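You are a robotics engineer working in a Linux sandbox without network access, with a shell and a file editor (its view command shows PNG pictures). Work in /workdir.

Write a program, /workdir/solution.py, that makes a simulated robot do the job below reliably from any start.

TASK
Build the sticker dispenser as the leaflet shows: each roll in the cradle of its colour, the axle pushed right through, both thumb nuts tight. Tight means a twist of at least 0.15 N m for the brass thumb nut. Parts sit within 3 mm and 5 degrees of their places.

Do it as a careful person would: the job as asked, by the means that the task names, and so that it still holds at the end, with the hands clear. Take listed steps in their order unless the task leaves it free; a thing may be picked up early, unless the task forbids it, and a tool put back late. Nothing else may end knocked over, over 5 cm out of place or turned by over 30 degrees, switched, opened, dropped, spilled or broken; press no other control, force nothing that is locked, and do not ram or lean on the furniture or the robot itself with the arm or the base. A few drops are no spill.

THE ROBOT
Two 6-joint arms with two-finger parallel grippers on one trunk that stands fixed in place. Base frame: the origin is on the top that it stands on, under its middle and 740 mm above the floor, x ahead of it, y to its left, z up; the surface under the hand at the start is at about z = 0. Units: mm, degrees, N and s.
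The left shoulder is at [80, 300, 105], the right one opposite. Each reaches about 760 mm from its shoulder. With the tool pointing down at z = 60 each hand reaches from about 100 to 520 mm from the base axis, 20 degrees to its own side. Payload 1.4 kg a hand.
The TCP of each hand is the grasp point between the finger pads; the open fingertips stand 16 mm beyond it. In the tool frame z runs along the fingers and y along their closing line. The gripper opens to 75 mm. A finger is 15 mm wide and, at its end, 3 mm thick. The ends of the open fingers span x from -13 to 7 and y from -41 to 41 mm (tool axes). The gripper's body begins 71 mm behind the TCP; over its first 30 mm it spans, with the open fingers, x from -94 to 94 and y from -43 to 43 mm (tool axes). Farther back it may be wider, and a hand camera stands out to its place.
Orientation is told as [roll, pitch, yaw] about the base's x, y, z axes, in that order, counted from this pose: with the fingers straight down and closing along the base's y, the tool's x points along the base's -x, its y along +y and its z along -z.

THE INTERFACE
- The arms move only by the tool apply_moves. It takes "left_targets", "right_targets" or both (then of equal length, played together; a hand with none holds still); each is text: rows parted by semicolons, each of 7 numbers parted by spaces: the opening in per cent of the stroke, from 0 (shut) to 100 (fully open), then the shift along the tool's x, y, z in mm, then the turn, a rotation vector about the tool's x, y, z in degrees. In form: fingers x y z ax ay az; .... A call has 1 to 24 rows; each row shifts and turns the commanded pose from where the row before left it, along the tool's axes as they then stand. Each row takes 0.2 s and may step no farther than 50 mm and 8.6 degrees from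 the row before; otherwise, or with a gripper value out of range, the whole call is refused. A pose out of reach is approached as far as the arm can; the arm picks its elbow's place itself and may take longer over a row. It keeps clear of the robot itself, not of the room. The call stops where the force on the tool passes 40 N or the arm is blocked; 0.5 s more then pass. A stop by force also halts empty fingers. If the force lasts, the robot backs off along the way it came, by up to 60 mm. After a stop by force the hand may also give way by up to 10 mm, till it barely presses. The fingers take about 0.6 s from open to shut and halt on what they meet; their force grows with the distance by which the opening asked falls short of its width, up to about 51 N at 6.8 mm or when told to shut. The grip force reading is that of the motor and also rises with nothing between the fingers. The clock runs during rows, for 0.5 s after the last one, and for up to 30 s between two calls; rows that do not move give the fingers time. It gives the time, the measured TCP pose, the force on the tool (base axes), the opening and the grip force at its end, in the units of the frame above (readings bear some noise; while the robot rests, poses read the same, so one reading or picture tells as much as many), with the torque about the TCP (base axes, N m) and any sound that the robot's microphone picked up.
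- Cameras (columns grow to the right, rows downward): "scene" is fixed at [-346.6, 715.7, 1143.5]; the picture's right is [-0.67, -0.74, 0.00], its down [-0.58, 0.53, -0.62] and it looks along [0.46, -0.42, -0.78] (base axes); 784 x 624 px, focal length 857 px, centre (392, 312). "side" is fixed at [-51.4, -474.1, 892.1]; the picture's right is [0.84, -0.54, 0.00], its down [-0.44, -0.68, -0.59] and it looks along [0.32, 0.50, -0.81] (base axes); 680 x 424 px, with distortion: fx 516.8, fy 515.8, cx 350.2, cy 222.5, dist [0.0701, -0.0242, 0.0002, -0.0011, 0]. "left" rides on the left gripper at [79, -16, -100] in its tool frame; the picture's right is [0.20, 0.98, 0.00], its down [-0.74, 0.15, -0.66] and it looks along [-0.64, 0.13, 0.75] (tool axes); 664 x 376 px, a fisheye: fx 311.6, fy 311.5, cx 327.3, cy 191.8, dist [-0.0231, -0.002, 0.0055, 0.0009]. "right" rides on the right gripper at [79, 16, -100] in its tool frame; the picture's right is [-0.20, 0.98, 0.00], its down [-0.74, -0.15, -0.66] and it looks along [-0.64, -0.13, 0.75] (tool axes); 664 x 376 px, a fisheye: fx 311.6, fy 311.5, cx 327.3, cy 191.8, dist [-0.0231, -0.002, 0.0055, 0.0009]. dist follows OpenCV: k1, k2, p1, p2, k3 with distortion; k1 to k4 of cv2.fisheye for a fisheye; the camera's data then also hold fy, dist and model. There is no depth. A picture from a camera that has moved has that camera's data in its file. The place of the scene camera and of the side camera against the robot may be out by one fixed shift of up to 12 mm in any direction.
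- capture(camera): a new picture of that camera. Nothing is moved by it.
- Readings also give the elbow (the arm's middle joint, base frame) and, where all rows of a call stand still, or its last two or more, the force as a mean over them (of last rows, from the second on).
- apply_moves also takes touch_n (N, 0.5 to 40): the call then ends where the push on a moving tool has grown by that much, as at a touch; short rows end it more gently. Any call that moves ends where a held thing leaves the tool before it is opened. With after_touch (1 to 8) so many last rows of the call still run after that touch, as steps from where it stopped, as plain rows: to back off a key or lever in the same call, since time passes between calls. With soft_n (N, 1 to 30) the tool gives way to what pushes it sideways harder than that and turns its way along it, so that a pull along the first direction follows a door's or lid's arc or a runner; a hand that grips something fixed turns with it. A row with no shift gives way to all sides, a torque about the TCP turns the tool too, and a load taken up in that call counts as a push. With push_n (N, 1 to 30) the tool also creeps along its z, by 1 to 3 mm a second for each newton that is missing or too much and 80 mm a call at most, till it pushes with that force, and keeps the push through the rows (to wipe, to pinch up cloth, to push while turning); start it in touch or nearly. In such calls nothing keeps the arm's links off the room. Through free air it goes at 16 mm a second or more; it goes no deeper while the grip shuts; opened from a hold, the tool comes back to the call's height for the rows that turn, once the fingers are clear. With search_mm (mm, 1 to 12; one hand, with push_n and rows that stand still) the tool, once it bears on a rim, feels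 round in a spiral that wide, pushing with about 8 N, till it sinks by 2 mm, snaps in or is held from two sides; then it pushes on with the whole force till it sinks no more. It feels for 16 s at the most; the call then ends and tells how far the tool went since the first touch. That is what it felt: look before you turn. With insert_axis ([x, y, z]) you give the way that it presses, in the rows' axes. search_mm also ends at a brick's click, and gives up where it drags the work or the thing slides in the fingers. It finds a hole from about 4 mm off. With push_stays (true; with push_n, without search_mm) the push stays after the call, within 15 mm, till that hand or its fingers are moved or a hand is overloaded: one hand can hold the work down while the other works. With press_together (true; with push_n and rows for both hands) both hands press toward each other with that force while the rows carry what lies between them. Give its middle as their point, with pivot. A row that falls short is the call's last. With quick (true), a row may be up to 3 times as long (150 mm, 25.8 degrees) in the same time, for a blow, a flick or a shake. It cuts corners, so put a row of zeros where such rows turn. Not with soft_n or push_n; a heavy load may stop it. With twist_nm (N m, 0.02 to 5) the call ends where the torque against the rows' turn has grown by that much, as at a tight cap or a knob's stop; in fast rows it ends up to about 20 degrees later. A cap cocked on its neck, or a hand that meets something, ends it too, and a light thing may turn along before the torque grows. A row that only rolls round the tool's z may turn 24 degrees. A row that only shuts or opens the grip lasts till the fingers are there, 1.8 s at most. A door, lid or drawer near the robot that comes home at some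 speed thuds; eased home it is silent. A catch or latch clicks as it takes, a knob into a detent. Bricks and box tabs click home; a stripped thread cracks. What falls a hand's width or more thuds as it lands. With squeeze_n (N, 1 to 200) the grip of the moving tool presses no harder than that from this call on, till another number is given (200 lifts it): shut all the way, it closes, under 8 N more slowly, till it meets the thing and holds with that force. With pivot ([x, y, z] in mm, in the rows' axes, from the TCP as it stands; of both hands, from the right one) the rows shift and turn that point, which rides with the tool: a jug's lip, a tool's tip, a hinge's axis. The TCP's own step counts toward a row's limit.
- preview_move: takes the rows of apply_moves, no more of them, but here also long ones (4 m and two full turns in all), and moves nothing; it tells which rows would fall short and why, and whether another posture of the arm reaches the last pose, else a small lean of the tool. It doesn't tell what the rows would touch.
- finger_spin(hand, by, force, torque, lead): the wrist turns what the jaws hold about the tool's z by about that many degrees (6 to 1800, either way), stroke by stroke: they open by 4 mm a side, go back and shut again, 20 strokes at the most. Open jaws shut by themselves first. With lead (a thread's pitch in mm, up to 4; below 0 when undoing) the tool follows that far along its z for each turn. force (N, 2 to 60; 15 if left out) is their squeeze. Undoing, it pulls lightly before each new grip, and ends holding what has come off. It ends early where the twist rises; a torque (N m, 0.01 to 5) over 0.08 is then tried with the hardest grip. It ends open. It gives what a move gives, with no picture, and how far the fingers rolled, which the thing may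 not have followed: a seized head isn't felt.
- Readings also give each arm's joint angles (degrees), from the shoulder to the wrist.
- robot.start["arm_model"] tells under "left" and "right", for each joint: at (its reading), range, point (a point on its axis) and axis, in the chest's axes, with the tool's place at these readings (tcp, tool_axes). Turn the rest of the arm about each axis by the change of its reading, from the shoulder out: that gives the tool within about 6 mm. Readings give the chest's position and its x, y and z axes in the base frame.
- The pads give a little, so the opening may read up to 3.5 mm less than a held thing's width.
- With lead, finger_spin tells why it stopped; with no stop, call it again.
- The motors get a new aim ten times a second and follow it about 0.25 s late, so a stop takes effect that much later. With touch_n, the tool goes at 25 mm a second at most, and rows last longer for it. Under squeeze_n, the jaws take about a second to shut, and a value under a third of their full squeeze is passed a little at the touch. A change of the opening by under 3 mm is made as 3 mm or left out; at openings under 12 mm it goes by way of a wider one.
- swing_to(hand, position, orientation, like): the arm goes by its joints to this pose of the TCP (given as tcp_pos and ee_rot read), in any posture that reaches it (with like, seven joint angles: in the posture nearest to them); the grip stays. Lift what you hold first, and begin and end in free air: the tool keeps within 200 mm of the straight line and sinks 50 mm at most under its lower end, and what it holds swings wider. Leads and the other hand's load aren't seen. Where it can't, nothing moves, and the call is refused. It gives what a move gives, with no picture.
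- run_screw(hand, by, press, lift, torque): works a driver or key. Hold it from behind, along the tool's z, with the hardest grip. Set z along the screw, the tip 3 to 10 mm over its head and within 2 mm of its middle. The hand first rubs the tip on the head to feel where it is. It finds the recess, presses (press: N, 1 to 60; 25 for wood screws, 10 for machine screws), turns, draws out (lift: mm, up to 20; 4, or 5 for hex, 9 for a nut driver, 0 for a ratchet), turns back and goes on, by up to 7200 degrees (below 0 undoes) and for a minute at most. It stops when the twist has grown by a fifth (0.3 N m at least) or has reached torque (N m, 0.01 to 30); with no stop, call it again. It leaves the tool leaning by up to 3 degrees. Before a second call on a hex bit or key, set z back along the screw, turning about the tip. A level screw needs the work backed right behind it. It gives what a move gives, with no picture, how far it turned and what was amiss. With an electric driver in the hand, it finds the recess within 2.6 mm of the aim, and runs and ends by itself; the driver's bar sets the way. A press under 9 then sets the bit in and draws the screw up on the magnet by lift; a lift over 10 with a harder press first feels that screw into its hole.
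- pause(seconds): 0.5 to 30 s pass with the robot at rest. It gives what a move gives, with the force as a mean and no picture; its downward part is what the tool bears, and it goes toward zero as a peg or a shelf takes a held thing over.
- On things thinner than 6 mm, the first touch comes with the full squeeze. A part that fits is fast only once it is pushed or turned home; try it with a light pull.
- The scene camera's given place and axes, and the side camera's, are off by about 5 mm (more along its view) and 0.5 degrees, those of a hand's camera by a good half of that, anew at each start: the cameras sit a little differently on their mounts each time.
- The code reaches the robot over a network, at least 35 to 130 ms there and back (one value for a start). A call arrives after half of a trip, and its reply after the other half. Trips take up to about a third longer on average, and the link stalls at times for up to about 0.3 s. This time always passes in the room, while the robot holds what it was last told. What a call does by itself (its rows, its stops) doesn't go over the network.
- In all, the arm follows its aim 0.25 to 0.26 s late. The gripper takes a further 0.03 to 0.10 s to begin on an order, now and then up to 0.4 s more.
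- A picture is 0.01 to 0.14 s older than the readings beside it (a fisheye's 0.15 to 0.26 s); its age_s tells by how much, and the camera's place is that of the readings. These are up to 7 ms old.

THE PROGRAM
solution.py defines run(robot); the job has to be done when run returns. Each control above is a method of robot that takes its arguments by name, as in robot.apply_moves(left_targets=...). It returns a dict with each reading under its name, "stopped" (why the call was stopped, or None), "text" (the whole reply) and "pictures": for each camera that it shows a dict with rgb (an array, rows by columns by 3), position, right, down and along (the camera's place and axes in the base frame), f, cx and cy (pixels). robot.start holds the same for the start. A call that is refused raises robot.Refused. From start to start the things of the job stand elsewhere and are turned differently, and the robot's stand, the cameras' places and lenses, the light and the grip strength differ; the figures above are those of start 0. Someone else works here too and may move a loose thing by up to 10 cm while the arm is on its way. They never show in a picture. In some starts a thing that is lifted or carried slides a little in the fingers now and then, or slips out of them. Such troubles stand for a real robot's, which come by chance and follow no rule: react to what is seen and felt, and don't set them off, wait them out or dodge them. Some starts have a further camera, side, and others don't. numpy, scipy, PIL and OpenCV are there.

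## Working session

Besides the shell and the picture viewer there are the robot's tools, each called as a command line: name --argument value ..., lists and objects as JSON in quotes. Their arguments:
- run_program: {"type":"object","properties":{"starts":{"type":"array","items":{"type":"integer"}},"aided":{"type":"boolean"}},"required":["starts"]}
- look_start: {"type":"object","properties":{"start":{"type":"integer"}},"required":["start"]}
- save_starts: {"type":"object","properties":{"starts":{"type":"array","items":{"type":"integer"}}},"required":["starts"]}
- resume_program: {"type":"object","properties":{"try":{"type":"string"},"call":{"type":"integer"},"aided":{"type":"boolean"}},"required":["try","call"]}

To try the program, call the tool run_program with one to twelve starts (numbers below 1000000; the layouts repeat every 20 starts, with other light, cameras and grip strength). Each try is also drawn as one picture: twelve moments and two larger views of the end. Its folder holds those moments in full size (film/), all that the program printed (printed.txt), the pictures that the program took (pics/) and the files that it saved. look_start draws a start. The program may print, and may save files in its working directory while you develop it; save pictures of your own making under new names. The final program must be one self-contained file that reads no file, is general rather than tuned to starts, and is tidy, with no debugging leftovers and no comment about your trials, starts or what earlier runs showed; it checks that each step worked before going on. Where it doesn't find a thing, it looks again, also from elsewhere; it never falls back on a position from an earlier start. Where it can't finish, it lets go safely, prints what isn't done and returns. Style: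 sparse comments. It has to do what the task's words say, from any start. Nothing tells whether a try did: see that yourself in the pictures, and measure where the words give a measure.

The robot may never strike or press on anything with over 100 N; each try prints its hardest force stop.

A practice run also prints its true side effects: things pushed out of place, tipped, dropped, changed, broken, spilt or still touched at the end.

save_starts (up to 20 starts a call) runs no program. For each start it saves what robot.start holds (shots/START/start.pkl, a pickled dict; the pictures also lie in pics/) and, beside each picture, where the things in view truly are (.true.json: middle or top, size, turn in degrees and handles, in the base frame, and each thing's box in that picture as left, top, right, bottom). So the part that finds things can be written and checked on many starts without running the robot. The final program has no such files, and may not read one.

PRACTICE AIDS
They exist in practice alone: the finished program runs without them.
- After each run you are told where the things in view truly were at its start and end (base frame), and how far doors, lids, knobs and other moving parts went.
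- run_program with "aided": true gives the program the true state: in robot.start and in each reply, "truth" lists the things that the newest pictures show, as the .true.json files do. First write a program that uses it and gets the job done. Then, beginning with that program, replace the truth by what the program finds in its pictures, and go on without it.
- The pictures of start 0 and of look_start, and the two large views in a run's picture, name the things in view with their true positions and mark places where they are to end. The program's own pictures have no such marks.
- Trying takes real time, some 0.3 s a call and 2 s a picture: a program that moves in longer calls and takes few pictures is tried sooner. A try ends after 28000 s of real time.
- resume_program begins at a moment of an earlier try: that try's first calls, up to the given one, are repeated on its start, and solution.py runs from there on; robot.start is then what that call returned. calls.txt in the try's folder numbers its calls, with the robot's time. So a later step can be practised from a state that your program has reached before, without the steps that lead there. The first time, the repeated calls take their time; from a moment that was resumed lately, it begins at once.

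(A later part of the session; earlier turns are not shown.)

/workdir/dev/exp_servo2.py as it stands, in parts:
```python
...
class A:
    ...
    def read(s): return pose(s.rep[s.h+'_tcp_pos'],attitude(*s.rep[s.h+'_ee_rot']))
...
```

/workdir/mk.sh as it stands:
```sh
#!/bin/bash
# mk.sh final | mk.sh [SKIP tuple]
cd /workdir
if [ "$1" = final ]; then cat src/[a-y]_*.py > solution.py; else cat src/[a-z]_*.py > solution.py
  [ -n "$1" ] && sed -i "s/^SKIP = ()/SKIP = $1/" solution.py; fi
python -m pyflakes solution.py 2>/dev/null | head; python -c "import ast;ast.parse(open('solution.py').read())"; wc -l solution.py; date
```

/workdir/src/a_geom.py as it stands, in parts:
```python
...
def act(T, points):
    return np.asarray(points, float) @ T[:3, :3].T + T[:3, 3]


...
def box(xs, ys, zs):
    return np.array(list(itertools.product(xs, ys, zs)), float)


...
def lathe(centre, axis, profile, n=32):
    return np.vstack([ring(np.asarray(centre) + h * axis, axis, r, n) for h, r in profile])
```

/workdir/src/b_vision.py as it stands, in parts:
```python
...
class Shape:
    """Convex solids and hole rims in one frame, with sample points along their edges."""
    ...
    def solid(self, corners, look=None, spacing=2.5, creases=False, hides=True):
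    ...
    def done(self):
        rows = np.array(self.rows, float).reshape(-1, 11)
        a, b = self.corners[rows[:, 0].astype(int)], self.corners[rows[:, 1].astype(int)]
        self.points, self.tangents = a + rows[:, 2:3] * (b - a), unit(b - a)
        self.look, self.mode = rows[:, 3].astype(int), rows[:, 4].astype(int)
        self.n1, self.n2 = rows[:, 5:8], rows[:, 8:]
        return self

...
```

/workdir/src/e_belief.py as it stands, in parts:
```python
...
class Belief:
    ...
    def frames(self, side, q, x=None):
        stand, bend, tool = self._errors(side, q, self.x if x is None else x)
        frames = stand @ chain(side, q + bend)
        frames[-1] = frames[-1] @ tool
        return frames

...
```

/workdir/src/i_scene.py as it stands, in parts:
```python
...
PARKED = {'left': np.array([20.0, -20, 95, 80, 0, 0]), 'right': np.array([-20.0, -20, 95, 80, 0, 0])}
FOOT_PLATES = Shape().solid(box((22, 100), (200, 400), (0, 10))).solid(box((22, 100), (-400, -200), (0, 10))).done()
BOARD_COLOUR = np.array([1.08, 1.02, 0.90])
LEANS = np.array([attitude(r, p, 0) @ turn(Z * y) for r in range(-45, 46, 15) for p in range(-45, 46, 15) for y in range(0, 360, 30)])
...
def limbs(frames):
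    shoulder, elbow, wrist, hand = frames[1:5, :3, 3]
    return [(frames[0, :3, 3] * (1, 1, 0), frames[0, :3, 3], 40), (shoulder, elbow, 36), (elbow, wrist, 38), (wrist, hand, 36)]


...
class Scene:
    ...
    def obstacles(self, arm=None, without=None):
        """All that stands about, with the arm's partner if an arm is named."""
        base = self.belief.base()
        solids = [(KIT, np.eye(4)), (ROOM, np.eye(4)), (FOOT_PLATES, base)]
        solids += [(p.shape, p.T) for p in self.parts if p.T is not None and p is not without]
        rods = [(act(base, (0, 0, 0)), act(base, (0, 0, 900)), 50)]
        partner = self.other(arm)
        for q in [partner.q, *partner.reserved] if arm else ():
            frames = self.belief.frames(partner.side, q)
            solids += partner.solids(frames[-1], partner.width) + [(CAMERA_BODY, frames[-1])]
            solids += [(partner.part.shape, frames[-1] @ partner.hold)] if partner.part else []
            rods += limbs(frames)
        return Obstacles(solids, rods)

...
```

```bash
cd /workdir && cat src/k_hands.py src/l_job.py src/z_dev.py
```

```text
# ---------------------------------------------------------------- finding, taking and setting down

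class Lost(Trouble):
    pass


class Workshop(Scene):
    def nearer(self, place):
        """The arms, the one whose foot is nearer to the place first."""
        return sorted(self.arms, key=lambda arm: norm(act(self.belief.base(), FOOT[arm.side]) - place))

    def glance(self, points, distance, seen=None, **wishes):
        """A view of the points by whichever arm can give one, or None."""
        for arm in self.nearer(np.mean(points, axis=0)):
            try:
                self.park(self.other(arm))
                return self.inspect(arm, points, distance, seen, **wishes)
            except Trouble:
                continue
        return None

    def record(self, part, T, views=()):
        part.T, part.near = T, T[:3, 3]
        for view in views:
            view.blockers = [b for b in view.blockers if b[0] is not part.shape] + [(part.shape, T, 0.7)]
            view.open = {}

    def refit(self, part, views, T=None):
        """Corrects the pose of a resting part; False if the views do not show it there."""
        T = part.T if T is None else T
        frame = pose(T[:3, 3])
        sigma = (3, 3, 1, 1.5, 1.5, 4) if len(views) == 1 else (3, 3, 3, 4, 4, 4)
        poses = around(T, frame, (6, 6, 0, 0, 0, 9), (1.5, 1.5, 1, 1, 1, 3))
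        merit = search(views, part.shape, poses, 1.2, 100) - 0.004 * norm(poses[:, :3, 3] - T[:3, 3])
        fits = [align(views, part.shape, T, sigma, frame, (4, 3, 2, 2), start) for start in (T, poses[merit.argmax()])]
        merit, fit = max(((rating(part, views, fit), fit) for fit in fits), key=lambda found: found[0])
        if merit > LIKELY:
            self.record(part, part.nearest_twin(fit.T, T), views)
        return merit > LIKELY

    def study(self, part, T):
        """Looks closely from two sides at what seems to be the part."""
        seen = []
        views = [view for view in (self.glance(act(T, part.skin[::5]), 200, seen) for _ in range(2)) if view]
        mark = act(T, part.mark)
        found = [match(part, views, mark, 9, [(T[:3, :3], T[2, 3] - floors(mark, 0.01)[0])], (-6, 0, 6)), match(part, views, mark, 12, part.rests)]
        if max(merit for merit, _ in found) < 1.3 * SURE:
            found.append(match(part, views, mark, 12, part.askew, (0, 6, 12, 20)))
        merit, T = max(found, key=lambda f: f[0])
        if merit > SURE:
            self.record(part, T)
        return merit > SURE

    def find(self, part, views=()):
        """Searches ever farther from where the part was last known."""
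        part.T, views, refuted = None, list(views), []
        spots = sorted(box(np.linspace(-230, 190, 4), np.linspace(-400, 440, 6), [20]), key=lambda spot: norm(spot - part.near))
        near = part.near * (1, 1, 0) + 20 * Z
        for wanted, spot in [(1, near), (2, near)] + [(n, spot) for n in (1, 2) for spot in spots]:
            patch = spot + box((-75, 0, 75), (-75, 0, 75), [0])
            close = [view for view in views if norm(view.T[:3, 3] - spot) < 430]
            if sum(view.shows(patch).mean() > 0.75 for view in close) < wanted:
                view = self.glance(patch, 260, [unit(spot - view.T[:3, 3]) for view in close])
                if view is None:
                    continue
                views.append(view)
                close.append(view)
            elif part.colour:
                continue
            merit, T = detect(part, close[-3:], self.obstacles(), spot)
            if merit > LIKELY and all(norm(T[:3, 3] - place) > 10 for place in refuted):
                if self.study(part, T):
                    return
                refuted.append(T[:3, 3])
        raise Lost(f'the {part.name} is nowhere to be seen')

    def fit_held(self, arm, views):
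        """Finds how the part sits in the fingers, where it may have slid, and gives its pose."""
        part, tool = arm.part, views[0].tool
        T, frame = tool @ arm.hold, tool @ pose((0, 0, 5))
        poses = around(T, frame, (5, 0, 12, 0, 12, 0), (1, 1, 1, 1, 3, 1))
        slides, tilts = poses[:, :3, 3] - T[:3, 3], norm(turn_of(poses[:, :3, :3] @ T[:3, :3].T))
        odds = norm(slides * (0.004, 0.004, 0.002)) + 0.008 * np.maximum(slides[:, 2], 0) + 0.002 * tilts
        best = poses[(search(views, part.shape, poses, 1.0, 120) - odds).argmax()]
        fit = align(views, part.shape, best, (1, 0.4, 1.5, 0.5, 1.5, 0.5), frame, (3, 2, 2))
        if fit.share > 0.35:
            arm.hold = inv(tool) @ part.nearest_twin(fit.T, T)
        return tool @ arm.hold

    def see_held(self, arm, watched=False):
        return self.fit_held(arm, [self.look(hand) for hand in ([arm, self.other(arm)] if watched else [arm])])

    def watch(self, arm, points, along, poses):
        """Brings the other hand's camera to see points of the held part, clear of the poses that this will pass."""
        arm.reserved = [arm.aim(T @ inv(arm.hold)) for T in poses]
        try:
            self.inspect(self.other(arm), points, 210, skip=arm.part.shape, along=along)
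            return True
        except Trouble:
            return False
        finally:
            arm.reserved = []

    def pick(self, part, move, lift=25):
        arm, grip = move.arm, move.grip
        self.park(self.other(arm))
        part.T, arm.opening = move.start, grip.wide
        self.travel(arm, arm.aim(back(part.T @ grip.T, 42)))
        if not self.refit(part, [self.look(arm)]):
            part.T = None
            raise Trouble(f'the {part.name} is not where it was')
        if not np.less(part.off(part.T, move.start), (4, 6)).all():
            raise Trouble(f'the {part.name} has moved')
        tool = part.T @ grip.T
        if arm.miss(back(tool, 42), 2, (0, 0, 0)) > 1:
            arm.line(back(tool, 30))
            arm.settle(back(tool, 30), (2, 2, 4), tries=1)
        arm.line(tool, rest=1)
        arm.line(tool) if arm.miss(tool, 2.5, (0, 0, 0)) > 1 else None
        slip = gap(np.eye(4), inv(arm.T) @ tool) * (1, 0, 1, 0, 1, 0)
        arm.set_opening(0, squeeze_n=part.squeeze)
        if not grip.width - min(4.5, grip.width / 2) < arm.width < grip.width + 2.5:
            part.T = None
            raise Trouble(f'the fingers did not close on the {part.name}')
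        part.grip_width = arm.width
        arm.part, arm.hold, part.T = part, nudge(slip) @ inv(grip.T), None
        if lift:
            arm.line(up(arm.T, lift))

    def release(self, arm, width):
        part, arm.part = arm.part, None
        self.record(part, arm.T @ arm.hold)
        arm.set_opening(width)
        arm.line(back(arm.T, 40), 8, rest=1)
        if not self.refit(part, [self.look(arm)]):
            part.T = None

    def bring(self, arm, T, within, points, watched=False):
        """Moves the held part in free air until the pictures show its points where they are at T."""
        arm.line(T @ inv(arm.hold))
        for _ in range(4):
            arm.settle(T @ inv(arm.hold), np.multiply(within, 0.85), act(arm.hold, points))
            if (abs(act(self.see_held(arm, watched), points) - act(T, points)) < within).all():
                return

    def seat(self, arm, goal, heights, within, points=(0, 0, 0), watched=False, along=None):
        """Lowers the held part into its seat from the first height, and again from the second if it does not sit."""
        self.travel(arm, arm.aim(up(goal, heights[0] + 12) @ inv(arm.hold)))
        now, watching = self.see_held(arm), False
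        for attempt in range(5):
            if not watching and (watched or attempt == 2):
                watching = self.watch(arm, act(now, arm.part.skin[::4]), along, [goal, up(goal, 70)])
                self.see_held(arm, watching)
            self.bring(arm, up(goal, heights[attempt > 0]), within, points, watching)
            for wiggle in (False, True):
                pressed = up(goal, -3.5) @ inv(arm.hold)
                arm.shake(pressed, 1.3) if wiggle else arm.line(pressed, 4, rest=1)
                now = self.see_held(arm, watching)
                off = act(now, points) - act(goal, points)
                if (abs(off[..., :2]) < 1.8).all() and (off[..., 2] < 2.5).all():
                    return
        raise Trouble(f'the {arm.part.name} does not sit down')


# ---------------------------------------------------------------- the job

class Job(Workshop):
    def __init__(self, robot):
        super().__init__(robot)
        self.plates = [Plate(f'plate {k + 1}', RACK[k], pose((0, y, SLOT_FLOOR + 24))) for k, y in enumerate(SLOTS)]
        self.rolls = [Roll(f'{colour} roll', (40, -300, 40), pose((0, y, AXLE_LEVEL)), colour) for colour, y in reversed(CRADLES.items())]
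        self.axle = Axle('axle', AXLE_REST, pose((0, 0.7, AXLE_LEVEL)))
        self.bar = Bar('peel bar', BAR_REST, pose((STUDS[0, 0], 0, SHOULDER_TOP + 2.3)))
        self.nuts = [Nut(f'thumb nut {k + 1}', (-110, -300, 18), pose((*stud, SHOULDER_TOP + 10.6))) for k, stud in enumerate(STUDS[::-1])]
        self.parts = [*self.plates, *self.rolls, self.axle, self.bar, *self.nuts]

    def survey(self):
        left, right = self.arms
        stored = [*self.plates, self.axle, self.bar]
        for part in stored:
            part.T = pose(part.near)
        self.park(right)
        self.orient(left, True)
        self.inspect(left, box((-80, 100), (176, 410), [62]), 260)
        self.park(left)
        views = [self.orient(right, False)]
        for x, y in ((70, -220), (70, -370), (-90, -300)):
            view = self.glance(box((x - 80, x, x + 80), (y - 80, y, y + 80), [40]), 260)
            views += [view] if view else []
        for part in self.rolls + self.nuts:
            merit, T = detect(part, views, self.obstacles(), part.near)
            if merit > 1.15 * SURE:
                self.record(part, T, views)
        for part in self.rolls + self.nuts:
            if part.T is None:
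                self.find(part, views)
                self.record(part, part.T, views)

    def stations(self, part):
        """Free places where the part can be set down to be gripped anew."""
        if isinstance(part, Plate):
            places = [plate.goal for plate in self.plates] + [pose(place) for place in RACK]
        elif isinstance(part, Roll):
            places = [roll.goal for roll in self.rolls] + [pose((x, y, BOARD_TOP + 27.5)) for x, y in CHOCKS]
        elif isinstance(part, Nut):
            places = [pose((x, y, BOARD_TOP + 6)) for x, ys in ((-112, (-160, -80, 0, 80)), (40, (-180, -340)), (-55, (-255, -345))) for y in ys]
        else:
            places = [pose(AXLE_REST if part is self.axle else BAR_REST)]
        others = [other for other in self.parts if other is not part and other.T is not None]
        taken = Obstacles([(other.shape, other.T) for other in others])
        return [T for T in places if taken.clearance(act(T, part.skin)) > 2.5]

    def set_down(self, move, goal):
        arm = move.arm
        if isinstance(arm.part, Plate):
            self.seat(arm, goal, (15, 15), (1.6, 0.8, 2.5), (0, 0, -24), along=Y)
        elif isinstance(arm.part, Roll):
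            self.seat(arm, goal, (46, 8), (2.0, 1.3, 3.0), along=X)
        else:
            self.seat(arm, goal, (12, 8), (2.0, 2.0, 3.0), along=X)
        self.release(arm, move.grip.loose)

    def thread_axle(self, move):
        arm, tip = move.arm, (0, 123, 0)
        entry = shifted(move.end, Y * (SLOTS[0] - 6.5 - act(move.end, tip)[1]))
        self.travel(arm, arm.aim(up(entry, 15) @ inv(arm.hold)))
        now = self.see_held(arm)
        watching = self.watch(arm, act(now, np.outer(range(-100, 121, 20), Y)) - 12 * Z, X, [entry, move.end, up(move.end, 50)])
        self.see_held(arm, watching)
        for _ in range(5):
            self.bring(arm, entry, (1.0, 2.5, 1.0), [tip, (0, 0, 0)], watching)
            for share in (0.17, 0.6, 1.0):
                there = moved(entry, share * gap(entry, move.end)) @ inv(arm.hold)
                arm.line(there, 4, rest=1)
                if there[1, 3] - arm.T[1, 3] > 4:
                    break
            else:
                return self.release(arm, move.grip.loose)
        raise Trouble('the axle does not go through the plates')

    def push_axle(self, move):
        """Pushes the threaded axle home by its knob."""
        arm, part = move.arm, move.arm.part
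        there = move.end @ inv(arm.hold)
        arm.line(shifted(there, -12 * Y), 4)
        arm.line(shifted(there, 1.5 * Y), 3, rest=1)
        self.release(arm, move.grip.loose)

    def lay_bar(self, move):
        self.seat(move.arm, move.end, (18, 18), (0.7, 0.7, 2.5), [(0, -114, 0), (0, 114, 0)], True, X)
        self.release(move.arm, move.grip.loose)

    def screw_nut(self, move):
        arm, nut = move.arm, move.arm.part
        start = up(move.end, STUD_TOP - SHOULDER_TOP - 4.6)
        self.travel(arm, arm.aim(up(start, 16) @ inv(arm.hold)))
        self.see_held(arm)
        self.bring(arm, up(start, 4), (0.6, 0.6, 2), (0, 0, -6))
        arm.line(up(start, -4) @ inv(arm.hold), 2, rest=1)
        self.see_held(arm)
        self.record(nut, arm.T @ arm.hold)
        arm.part = None
        for _ in range(4):
            arm.spin(1080, force=15, torque=0.25, lead=1)
            self.refit(nut, [self.look(arm)])
        arm.line(back(arm.T, 40))
        self.refit(nut, [self.look(arm)])
        nut.tight = True

    def advance(self, part):
        """Takes the part one move nearer to its place."""
        goal, put, ending = part.goal, lambda move: self.set_down(move, move.end), {}
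        if isinstance(part, Roll):
            ending = {'passing': lambda tools: [up(tools, 30), up(tools, 58)]}
        elif isinstance(part, Nut):
            put, ending = self.screw_nut, {'upright': True, 'passing': lambda tools: [tools @ pose(R=turn(Z * a)) for a in (-45, 45)]}
        elif part is self.bar:
            put = self.lay_bar
        elif part is self.axle and norm(part.T[[0, 2], 3] - (0, AXLE_LEVEL)) < 8:
            move = plan(self, part, goal, [], passing=lambda tools: [shifted(tools, -50 * Y)])
            move.end = part.nearest_twin(move.end, move.start)
            self.pick(part, move, 0)
            return self.push_axle(move)
        elif part is self.axle:
            goal, put = shifted(goal, -108 * Y), self.thread_axle
            ending = {'passing': lambda tools: [shifted(tools, (0, -122, z)) for z in (0, 20)] + [shifted(tools, -60 * Y)]}
        move = plan(self, part, goal, self.stations(part), **ending)
        self.pick(part, move)
        put(move) if move.final else self.set_down(move, move.end)

    def install(self, part):
        for _ in range(7):
            try:
                if part.T is None:
                    self.find(part)
                if part.home() or getattr(part, 'tight', False):
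                    return
                self.advance(part)
            except Lost:
                raise
            except Trouble as trouble:
                print(f'{trouble}; trying again')
                self.recover()
        raise Trouble(f'the {part.name} is not in its place')

    def recover(self):
        for arm in self.arms:
            if arm.part and arm.holding():
                raise Lost('still holding')
            if arm.part:
                arm.part.near, arm.part = (arm.T @ arm.hold)[:3, 3], None
            if arm.T[2, 3] < 110:
                arm.set_opening(arm.width + 14 if arm.opening == 0 else arm.opening)
                arm.line(back(arm.T, 45))

    def work(self):
        self.survey()
        for part in self.parts:
            self.install(part)
        for arm in self.arms:
            self.park(arm)


def run(robot):
    Job(robot).work()


# ---- dev instrumentation (not in the final file)
import pickle, time, traceback, sys
np.set_printoptions(precision=2, suppress=True, linewidth=200)
LOG = []
STATE = dict(n=0, job=None)
def _t():
    j = STATE['job']
    return max(a.reply['time_s'] for a in j.arms) if j else 0
def _items(job, view):
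    return [(p.name, type(p).__name__, T) for p in job.parts for shape, T, m in view.blockers if shape is p.shape]
def wrap(cls, name, after):
    f = getattr(cls, name)
    def g(self, *a, **k):
        r = f(self, *a, **k)
        after(self, r, *a, **k)
        return r
    setattr(cls, name, g)
def _snap(job, v, arm):
    STATE['job'] = job; STATE['n'] += 1; v.n = STATE['n']; v.T0 = v.tool; job.last = v
    v.rec = dict(n=v.n, side=arm.side, rgb=v.raw, lens=v.lens, T=v.T, tool=v.tool, width=arm.width, q=arm.q, items=_items(job, v), fits=[], t=_t(), mount=arm.mount,
                 partner=(job.other(arm).T, job.other(arm).width), balance=v.balance)
    LOG.append(v.rec)
_vi = View.__init__
def _vinit(self, picture):
    _vi(self, picture); self.raw = picture['rgb']
View.__init__ = _vinit
wrap(Scene, 'snap', _snap)
def _loc(job, f, v, arm, guess=None):
    v.rec.update(T=v.T, tool=v.tool, items=_items(job, v), mount=arm.mount, balance=v.balance)
    print(f'[{_t():.0f}] pic {v.n} {arm.side} kit {f.share:.2f}/{f.count:.0f}', gap(v.T0, v.tool), '' if v.located else 'NOT LOCATED')
wrap(Scene, 'localise', _loc)
wrap(Scene, 'calibrate_camera', lambda j, f, arm, v: print('  mount', arm.side, f'{f.share:.2f}', arm.mount[:3, 3]))
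_align = align
def align(views, shape, *a, **k):
    STATE['fit'] = _align(views, shape, *a, **k); return STATE['fit']
def _held(job, T, arm, views):
    p = arm.part; f = STATE['fit']
    for v in views: v.rec['fits'].append((p.name, type(p).__name__, T))
    print(f'  held {p.name} {f.share:.2f}/{f.count:.0f} v{len(views)} at', gap(p.nearest_twin(p.goal, T), T).round(1), 'hold', arm.hold[:3, 3].round(1))
wrap(Job, 'fit_held', _held)
def _refit(job, ok, p, views, *a, **k):
    f = STATE['fit']
    for v in views: v.rec['fits'].append((p.name, type(p).__name__, p.T if ok else f.T))
    print(f'  refit {p.name} {"ok" if ok else "FAILED"} {rating(p, views, f):.2f} n{f.count:.0f}', *((p.T[:3, 3].round(1), 'off %.1f mm %.1f deg' % p.off(p.T, p.goal)) if ok else ()))
wrap(Job, 'refit', _refit)
_detect = detect
def detect(p, views, *a):
    t = time.process_time(); m, T = _detect(p, views, *a)
    print(f'  detect {p.name} {m:.2f}', [v.n for v in views], *((T[:3, 3].round(1), 'y', T[:3, 1], 'z', T[:3, 2]) if T is not None else ()), f'{time.process_time() - t:.0f}s')
    return m, T
wrap(Job, 'study', lambda j, ok, p, T: print('  study', p.name, ok, p.T[:3, 3] if ok else ''))
wrap(Job, 'watch', lambda j, ok, *a: print('  watch', ok))
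wrap(Arm, 'spin', lambda s, r, *a, **k: print('    spin', a, k, s.reply['stopped'], '|', [l for l in s.reply['text'].split('\n') if not l.startswith(('left_', 'right_', 'chest'))], s.T[:3, 3], s.width, s.reply[s.side + '_wrist_torque']))
_note = Arm.note
def _n(self, reply):
    _note(self, reply)
    heard = [l for l in reply.get('text', '').split('\n') if not l.startswith(('left_', 'right_', 'chest', 'time_s'))]
    if reply.get('stopped') or any('sound' in l or 'hear' in l for l in heard): print('    REPLY', reply.get('stopped'), heard)
Arm.note = _n
_shake = Arm.shake
def _sh(self, T, *a, **k):
    b = gap(T, self.T); r = _shake(self, T, *a, **k); print('    shake', b.round(1), '->', gap(T, self.T).round(1)); return r
Arm.shake = _sh
wrap(Arm, 'line', lambda s, r, T, *a, **k: print('    line err', gap(T, s.T).round(1), 'F', s.reply[s.side + '_contact_force']))
wrap(Arm, 'set_opening', lambda s, r, w, **k: print('    opening', w, '->', s.width, s.reply[s.side + '_grasp_force']))
wrap(Scene, 'travel', lambda j, r, arm, q, *a, **k: print(f'  [{arm.reply["time_s"]:.0f}] travel', arm.side, q.round(0), 'err', gap(j.belief.frames(arm.side, q)[-1], arm.T).round(1)))
_plan = plan
def plan(scene, part, *a, **k):
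    t = time.process_time(); m = _plan(scene, part, *a, **k)
    print('PLAN', part.name, m.arm.side, f'cost {m.cost:.1f}', 'final' if m.final else f'via {m.end[:3, 3]}', 'w', m.grip.width, 'z', (m.start @ m.grip.T)[:3, 2], (m.end @ m.grip.T)[:3, 2], f'{time.process_time() - t:.1f}s')
    return m
_run = run
SKIP = ()
_install = Job.install
def _inst(self, part):
    if not any(k in part.name for k in SKIP): _install(self, part)
Job.install = _inst
def run(robot):
    t = time.time()
    try:
        _run(robot)
    except Exception:
        traceback.print_exc(file=sys.stdout)
    finally:
        j = STATE['job']
        if j: print('kit', inv(j.belief.base())[:3, 3], 'lags', [a.lag for a in j.arms])
        print(f'real {time.time() - t:.0f}s cpu {time.process_time():.0f}s pics {STATE["n"]}')
        for r in LOG: r['rgb'] = cv2.imencode('.png', r['rgb'])[1]
        pickle.dump(LOG, open('log.pkl', 'wb'))
        print(' ' * 3000)
```

```bash
cd /workdir && python - <<'E'
import re
p='src/i_scene.py'; s=open(p).read()
s=s.replace("""FOOT_PLATES = Shape().solid(box((22, 100), (200, 400), (0, 10))).solid(box((22, 100), (-400, -200), (0, 10))).done()
""","""STAND = Shape().solid(box((24, 96), (200, 400), (-3, 3))).solid(box((24, 96), (-400, -200), (-3, 3)))
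STAND = STAND.solid(lathe((0, 0, 0), Z, [(0, 60), (45, 60)], 16)).solid(lathe((0, 0, 0), Z, [(45, 38), (90, 38)], 12)).done()
""")
s=s.replace("(FOOT_PLATES, base)","(STAND, base)")
s=s.replace("rods = [(act(base, (0, 0, 0)), act(base, (0, 0, 900)), 50)]","rods = [(act(base, (0, 0, 85)), act(base, (-100, 0, 900)), 30)]")
s=s.replace("(frames[0, :3, 3] * (1, 1, 0), frames[0, :3, 3], 40)","(frames[0, :3, 3] * (1, 1, 0), frames[0, :3, 3], 38)")
open(p,'w').write(s)
E
./mk.sh; cat dev/dry.py; cat dev/lib.py; cat dev/show.py
```

```text
1708 solution.py
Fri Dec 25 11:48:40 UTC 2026
exec(open('/workdir/dev/lib.py').read())
import traceback
NUTS={0:[(147,-176,18),(129,-271,11,90)],1:[(230,-180,18),(215,-219,18)],2:[(230,-230,18),(259,-329,18)],3:[(191,-231,18),(129,-175,11,43)],4:[(252,-222,18),(176,-128,6)],
5:[(230,-130,18),(76,-167,6)],6:[(246,-281,18),(192,-338,18)],8:[(212,-124,18),(230,-80,18)],9:[(230,-230,18),(193,-300,18)],12:[(230,-80,18),(176,-187,6)],13:[(195,-174,18),(180,-130,18)],
15:[(125,-227,6),(180,-305,18)],16:[(230,-330,18),(166,-404,6)],18:[(230,-280,18),(223,-324,18)]}
class Fake:
    class Refused(Exception): pass
    def __init__(s,n):
        s.start=start(n); s.r=dict(s.start); s.r['stopped']=None; s.r['text']=''; s.t=0; s.grip=0
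    def put(s,h,T):
        s.r[h+'_tcp_pos']=T[:3,3].copy(); s.r[h+'_ee_rot']=Rotation.from_matrix(T[:3,:3]@DOWN).as_euler('xyz',degrees=True)
    def apply_moves(s,left_targets=None,right_targets=None,**k):
        h='left' if left_targets else 'right'; T=tcp(s.r,h)
        for row in (left_targets or right_targets).split(';'):
            v=np.array(row.split(),float); T=T@nudge(v[1:]); s.t+=.2
            q=joints(h,T)
            if spare(q)<-1.9: print('LIMIT',q)
        s.t+=.6; s.put(h,T); s.r[h+'_width']=max(v[0]*.755,s.grip if v[0]==0 else 0); return dict(s.r)
    def swing_to(s,**k): return dict(s.r)
    def finger_spin(s,**k): s.r['stopped']='twist'; r=dict(s.r); s.r['stopped']=None; return r
class V: pass
def look(self,arm):
    v=V(); v.tool=arm.T; v.T=arm.T@arm.mount; v.blockers=[]; v.located=True; self.robot.t+=.1; return v
Scene.look=look
def refit(self,part,views,T=None):
    m=self.move
    if norm(part.T[:3,3]-m.end[:3,3])<14 and norm(part.T[:3,3]-m.start[:3,3])>0.01: self.record(part,m.end)
    return True
Job.refit=refit
Job.fit_held=lambda self,arm,views: arm.T@arm.hold
_pick=Job.pick
def pick(self,part,move,*a):
    self.move=move; self.robot.grip=move.grip.width; g=move.start@move.grip.T; e=move.end@move.grip.T
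    self.out.append(f"{part.name.split()[0][:3]}:{move.arm.side[0]}{move.cost:.1f}"+('' if move.final else f'>{move.end[:2,3].round(0)}')+(f'w{move.grip.width}' if move.grip.width in(22,19.6) and 'nut' not in part.name else ''))
    return _pick(self,part,move,*a)
Job.pick=pick
_w=Job.watch
def watch(self,*a):
    r=_w(self,*a); self.out.append('W' if r else 'NOWATCH'); return r
Job.watch=watch
def setup(s):
    j=Job(Fake(s)); K=kit_of(s); j.belief.kit=pose(K); j.out=[]
    for a in j.arms: a.lag*=0; a.lag+=0.001
    for p in [*j.plates,j.axle,j.bar]: p.T=pose(p.near)
    for p in j.rolls:
        t=[t for t in truth(s) if t['name'].startswith(p.colour)][0]
        p.T=pose(t['centre']-K,turn(Z*(t['yaw']-90)))
    for p,n in zip(j.nuts,NUTS.get(s,[K+(-100,-260,18),K+(-100,-335,18)])): p.T=pose(np.array(n[:3])-K,turn(Y*(n[3] if len(n)>3 else 0)))
    return j
if __name__=='__main__':
  for s in map(int,sys.argv[1:]):
    j=setup(s); t=time.time()
    try:
        for a in j.arms: j.park(a)
        for p in j.parts:
            if isinstance(p,Plate): p.T=p.goal
            else: j.install(p)
    except Exception as e:
        print(repr(e)) if isinstance(e,Trouble) else traceback.print_exc()
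    print(s,' '.join(j.out),f'sim {j.robot.t:.0f} cpu {time.time()-t:.0f}',flush=True)
import sys,os,glob,pickle,json,time
sys.path.insert(0,'/workdir/v')
from mont import mont
for f in sorted(glob.glob('/workdir/src/[a-y]_*.py')):
    exec(compile(open(f).read(),f,'exec'))
np.set_printoptions(precision=2,suppress=True,linewidth=170)
def rpy(r,p,y): return Rotation.from_euler('xyz',[r,p,y],degrees=True).as_matrix()@np.diag([-1.,1,-1])
def overlay(view,items,s=2,crop=None,gamma=.7,rot=True):
    im=(255*(np.clip(view.rgb,0,255)/255)**gamma).astype('u1')[...,::-1]
    x0,y0,x1,y1=crop or (0,0,im.shape[1],im.shape[0])
    x0=max(0,int(x0));y0=max(0,int(y0));x1=int(x1);y1=int(y1)
    im=cv2.resize(np.ascontiguousarray(im[y0:y1,x0:x1]),None,fx=s,fy=s,interpolation=cv2.INTER_CUBIC)
    cols=[(0,255,0),(255,255,0),(0,0,255),(255,0,255)]
    for shape,T in items:
        idx,look=view.outline(shape,T)
        for (u,v),l in zip(view.pixels(act(T,shape.points[idx])),look):
            cv2.circle(im,(int(((u-x0+.5)*s-.5)*16),int(((v-y0+.5)*s-.5)*16)),12 if s<3 else 20,cols[l],-1,cv2.LINE_AA,4)
    return cv2.rotate(im,cv2.ROTATE_180) if rot and view.fisheye else im
def planeview(view,O,U,V,ur,vr,s,gamma=.6,step=10):
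    us=np.arange(ur[0],ur[1],np.sign(ur[1]-ur[0])/s);vs=np.arange(vr[0],vr[1],np.sign(vr[1]-vr[0])/s)
    Pp=np.array(O,float)+us[None,:,None]*U+vs[:,None,None]*V
    uv=view.pixels(Pp).astype('f4')
    im=cv2.remap(view.rgb,uv,None,cv2.INTER_CUBIC)
    im=np.ascontiguousarray((255*(np.clip(im,0,255)/255)**gamma).astype('u1')[...,::-1])
    for u in range(-1000,1000,step):
        if min(ur)<u<max(ur):
            c=int(abs(u-ur[0])*s); cv2.putText(im,str(u),(c-10,12),0,.35,(0,255,255))
            for v in range(-1000,1000,step):
                if min(vr)<v<max(vr): cv2.circle(im,(c,int(abs(v-vr[0])*s)),1,(0,255,255),-1)
    for v in range(-1000,1000,step):
        if min(vr)<v<max(vr): cv2.putText(im,str(v),(0,int(abs(v-vr[0])*s)+4),0,.35,(0,255,255))
    return im
def tcp(r,h): return pose(r[h+'_tcp_pos'],rpy(*r[h+'_ee_rot']))
def start(s): return pickle.load(open(f'/workdir/shots/{s}/start.pkl','rb'))
SHAPES=dict(Plate=PLATE,Roll=ROLL,Axle=AXLE,Bar=BAR,Nut=NUT)
def load(run):
    f=f'/workdir/runs/{run}/log.pkl'
    return {r['n']:r for r in pickle.load(open(f,'rb'))}
class _R: pass
def fakejob(s=1):
    r=_R(); r.start=start(s); r.Refused=RuntimeError
    return Job(r)
_J={}
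def view_of(r,parts=True):
    if not _J: _J['j']=fakejob()
    j=_J['j']; arm=j.arms[r['side']=='right']
    v=View({**r['lens'],'rgb':cv2.imdecode(r['rgb'],1)})
    v.T=r['T']; v.tool=r['tool']; v.balance=r['balance']; v.located=True; v.n=r['n']
    v.blockers=[(KIT,np.eye(4),-0.3),(ROOM,np.eye(4),0.)]+[(s,T,1.2) for s,T in arm.solids(v.tool,r['width'])]
    v.blockers+=[(s,T,3.) for s,T in j.other(arm).solids(*r['partner'])]
    v.items={n:(copy.copy(SHAPES[k]),T) for n,k,T in r['items']}
    if parts: v.blockers+=[(s,T,0.7) for s,T in v.items.values()]
    return v
def show(r,s=2,crop=None,kit=True,marks=True):
    v=view_of(r)
    items=[(KIT,np.eye(4))] if kit else []
    fits={n:(v.items[n][0] if n in v.items else SHAPES[k],T) for n,k,T in r['fits']}
    items+=list({**v.items,**fits}.values())
    im=overlay(v,items if marks else [],s,crop)
    cv2.putText(im,f"{r['n']} {r['side']}",(5,20),0,.7,(0,255,255),2)
    return im

def truth(s):
    out={}
    for f in glob.glob(f'/workdir/shots/{s}/**/*.true.json',recursive=True):
        d=json.load(open(f))
        for t in (d if isinstance(d,list) else d.get('things',d)):
            out[(t['name'],tuple(np.round(t['centre'])))]=t
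    return list(out.values())
def kit_of(s):
    a=[t for t in truth(s) if 'axle' in t['name']][0]['centre']
    return np.array([round(a[0]-130),round(a[1]),0.])
# usage: show.py run n1,n2,.. [scale] [cols] [nomarks]
exec(open('/workdir/dev/lib.py').read())
L=load(sys.argv[1]); s=float(sys.argv[3]) if len(sys.argv)>3 else 1.2
cols=int(sys.argv[4]) if len(sys.argv)>4 else 2
mont([show(L[int(n)],s,marks=len(sys.argv)<6) for n in sys.argv[2].split(',')],cols,'/workdir/v/m.png',1)
```

run_program --starts '[1,4,16]'

```text
start 1: the program ran to its end; ended at 606 s after 356 calls; force stops 0; side effects: sd roll2 is still touched; picture: runs/010_start1/film.png
truly, at the start (base frame, mm): divider plate middle [390.0, 490.0, 36.0], turned 0.0 degrees; divider plate middle [390.0, 451.0, 36.0], turned 0.0 degrees; divider plate middle [390.0, 412.0, 36.0], turned 0.0 degrees; divider plate middle [390.0, 373.0, 36.0], turned 0.0 degrees; divider plate middle [390.0, 334.0, 36.0], turned 0.0 degrees; divider plate middle [390.0, 295.0, 36.0], turned 0.0 degrees; divider plate middle [390.0, 256.0, 36.0], turned 0.0 degrees; purple sticker roll middle [482.0, -213.0, 40.0], turned -4.0 degrees; yellow sticker roll middle [315.0, -135.0, 40.0], turned -90.0 degrees; green sticker roll middle [474.0, -317.0, 40.0], turned -177.0 degrees; blue sticker roll middle [366.0, -76.0, 40.0], turned 85.0 degrees; red sticker roll middle [315.0, -305.0, 40.0], turned -90.0 degrees; orange sticker roll middle [322.0, -250.0, 40.0], turned -122.0 degrees; steel axle middle [460.0, 80.0, 28.0], turned -90.0 degrees; peel bar middle [250.0, 375.0, 27.0], turned -90.0 degrees; brass thumb nut middle [230.0, -180.0, 18.0], turned -90.0 degrees
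truly, at the end (base frame, mm): divider plate middle [329.0, 178.0, 46.0], turned 0.0 degrees; divider plate middle [329.0, 148.0, 46.0], turned 0.0 degrees; divider plate middle [329.0, 112.0, 46.0], turned 0.0 degrees; divider plate middle [329.0, 76.0, 46.0], turned 0.0 degrees; divider plate middle [330.0, 46.0, 46.0], turned 0.0 degrees; divider plate middle [329.0, 13.0, 46.0], turned 0.0 degrees; divider plate middle [329.0, -20.0, 46.0], turned 0.0 degrees; purple sticker roll middle [329.0, 163.0, 58.0], turned 90.0 degrees; yellow sticker roll middle [329.0, 133.0, 58.0], turned -90.0 degrees; green sticker roll middle [328.0, 90.0, 58.0], turned -90.0 degrees; blue sticker roll middle [366.0, -76.0, 40.0], turned 85.0 degrees; red sticker roll middle [315.0, -305.0, 40.0], turned -90.0 degrees; orange sticker roll middle [322.0, -250.0, 40.0], turned -122.0 degrees; steel axle middle [460.0, 80.0, 28.0], turned -90.0 degrees; peel bar middle [250.0, 375.0, 27.0], turned -90.0 degrees; brass thumb nut middle [230.0, -180.0, 18.0], turned -90.0 degrees

start 4: the program ran to its end; ended at 1045 s after 434 calls; force stops 0; side effects: none; picture: runs/010_start4/film.png
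truly, at the start (base frame, mm): divider plate middle [390.0, 540.0, 36.0], turned 0.0 degrees; divider plate middle [390.0, 501.0, 36.0], turned 0.0 degrees; divider plate middle [390.0, 462.0, 36.0], turned 0.0 degrees; divider plate middle [390.0, 423.0, 36.0], turned 0.0 degrees; divider plate middle [390.0, 384.0, 36.0], turned 0.0 degrees; divider plate middle [390.0, 345.0, 36.0], turned 0.0 degrees; divider plate middle [390.0, 306.0, 36.0], turned 0.0 degrees; purple sticker roll middle [474.0, -168.0, 40.0], turned -89.0 degrees; yellow sticker roll middle [315.0, -85.0, 40.0], turned -90.0 degrees; green sticker roll middle [435.0, -288.0, 40.0], turned 98.0 degrees; blue sticker roll middle [412.0, -48.0, 40.0], turned 115.0 degrees; red sticker roll middle [356.0, -264.0, 40.0], turned -167.0 degrees; orange sticker roll middle [315.0, -170.0, 40.0], turned -90.0 degrees; steel axle middle [460.0, 130.0, 28.0], turned -90.0 degrees; peel bar middle [250.0, 425.0, 27.0], turned -90.0 degrees; brass thumb nut middle [176.0, -127.0, 6.0], turned 29.0 degrees
truly, at the end (base frame, mm): divider plate middle [330.0, 229.0, 46.0], turned 0.0 degrees; divider plate middle [330.0, 196.0, 46.0], turned 0.0 degrees; divider plate middle [330.0, 163.0, 46.0], turned 0.0 degrees; divider plate middle [329.0, 127.0, 51.0], turned 0.0 degrees; divider plate middle [330.0, 97.0, 49.0], turned 0.0 degrees; divider plate middle [330.0, 64.0, 47.0], turned 0.0 degrees; divider plate middle [330.0, 33.0, 46.0], turned 0.0 degrees; purple sticker roll middle [331.0, 211.0, 58.0], turned -90.0 degrees; yellow sticker roll middle [329.0, 178.0, 58.0], turned -90.0 degrees; green sticker roll middle [329.0, 146.0, 58.0], turned -90.0 degrees; blue sticker roll middle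 [331.0, 112.0, 58.0], turned 90.0 degrees; red sticker roll middle [330.0, 81.0, 58.0], turned -90.0 degrees; orange sticker roll middle [330.0, 50.0, 58.0], turned -90.0 degrees; steel axle middle [330.0, 22.0, 56.0], turned -90.0 degrees; peel bar middle [250.0, 425.0, 27.0], turned -90.0 degrees; brass thumb nut middle [176.0, -127.0, 6.0], turned 29.0 degrees

start 16: the program ran to its end; ended at 414 s after 233 calls; force stops 0; side effects: sd roll0 is still touched; picture: runs/010_start16/film.png
truly, at the start (base frame, mm): divider plate middle [390.0, 340.0, 36.0], turned 0.0 degrees; divider plate middle [390.0, 301.0, 36.0], turned 0.0 degrees; divider plate middle [390.0, 262.0, 36.0], turned 0.0 degrees; divider plate middle [390.0, 223.0, 36.0], turned 0.0 degrees; divider plate middle [390.0, 184.0, 36.0], turned 0.0 degrees; divider plate middle [390.0, 145.0, 36.0], turned 0.0 degrees; divider plate middle [390.0, 106.0, 36.0], turned 0.0 degrees; purple sticker roll middle [446.0, -399.0, 40.0], turned -126.0 degrees; yellow sticker roll middle [313.0, -267.0, 40.0], turned -77.0 degrees; green sticker roll middle [425.0, -455.0, 40.0], turned -90.0 degrees; blue sticker roll middle [412.0, -259.0, 40.0], turned -81.0 degrees; red sticker roll middle [360.0, -488.0, 40.0], turned 159.0 degrees; orange sticker roll middle [344.0, -412.0, 40.0], turned -6.0 degrees; steel axle middle [460.0, -70.0, 28.0], turned -90.0 degrees; peel bar middle [250.0, 225.0, 27.0], turned -90.0 degrees; brass thumb nut middle [230.0, -330.0, 18.0], turned -90.0 degrees
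truly, at the end (base frame, mm): divider plate middle [330.0, 33.0, 46.0], turned 0.0 degrees; divider plate middle [331.0, -6.0, 46.0], turned 0.0 degrees; divider plate middle [330.0, -37.0, 46.0], turned 0.0 degrees; divider plate middle [331.0, -70.0, 46.0], turned 0.0 degrees; divider plate middle [330.0, -103.0, 46.0], turned 0.0 degrees; divider plate middle [330.0, -136.0, 46.0], turned 0.0 degrees; divider plate middle [331.0, -168.0, 46.0], turned 0.0 degrees; purple sticker roll middle [331.0, 14.0, 59.0], turned -89.0 degrees; yellow sticker roll middle [313.0, -267.0, 40.0], turned -77.0 degrees; green sticker roll middle [425.0, -455.0, 40.0], turned -90.0 degrees; blue sticker roll middle [412.0, -259.0, 40.0], turned -81.0 degrees; red sticker roll middle [360.0, -488.0, 40.0], turned 159.0 degrees; orange sticker roll middle [344.0, -412.0, 40.0], turned -6.0 degrees; steel axle middle [460.0, -70.0, 28.0], turned -90.0 degrees; peel bar middle [250.0, 225.0, 27.0], turned -90.0 degrees; brass thumb nut middle [230.0, -330.0, 18.0], turned -90.0 degrees
```

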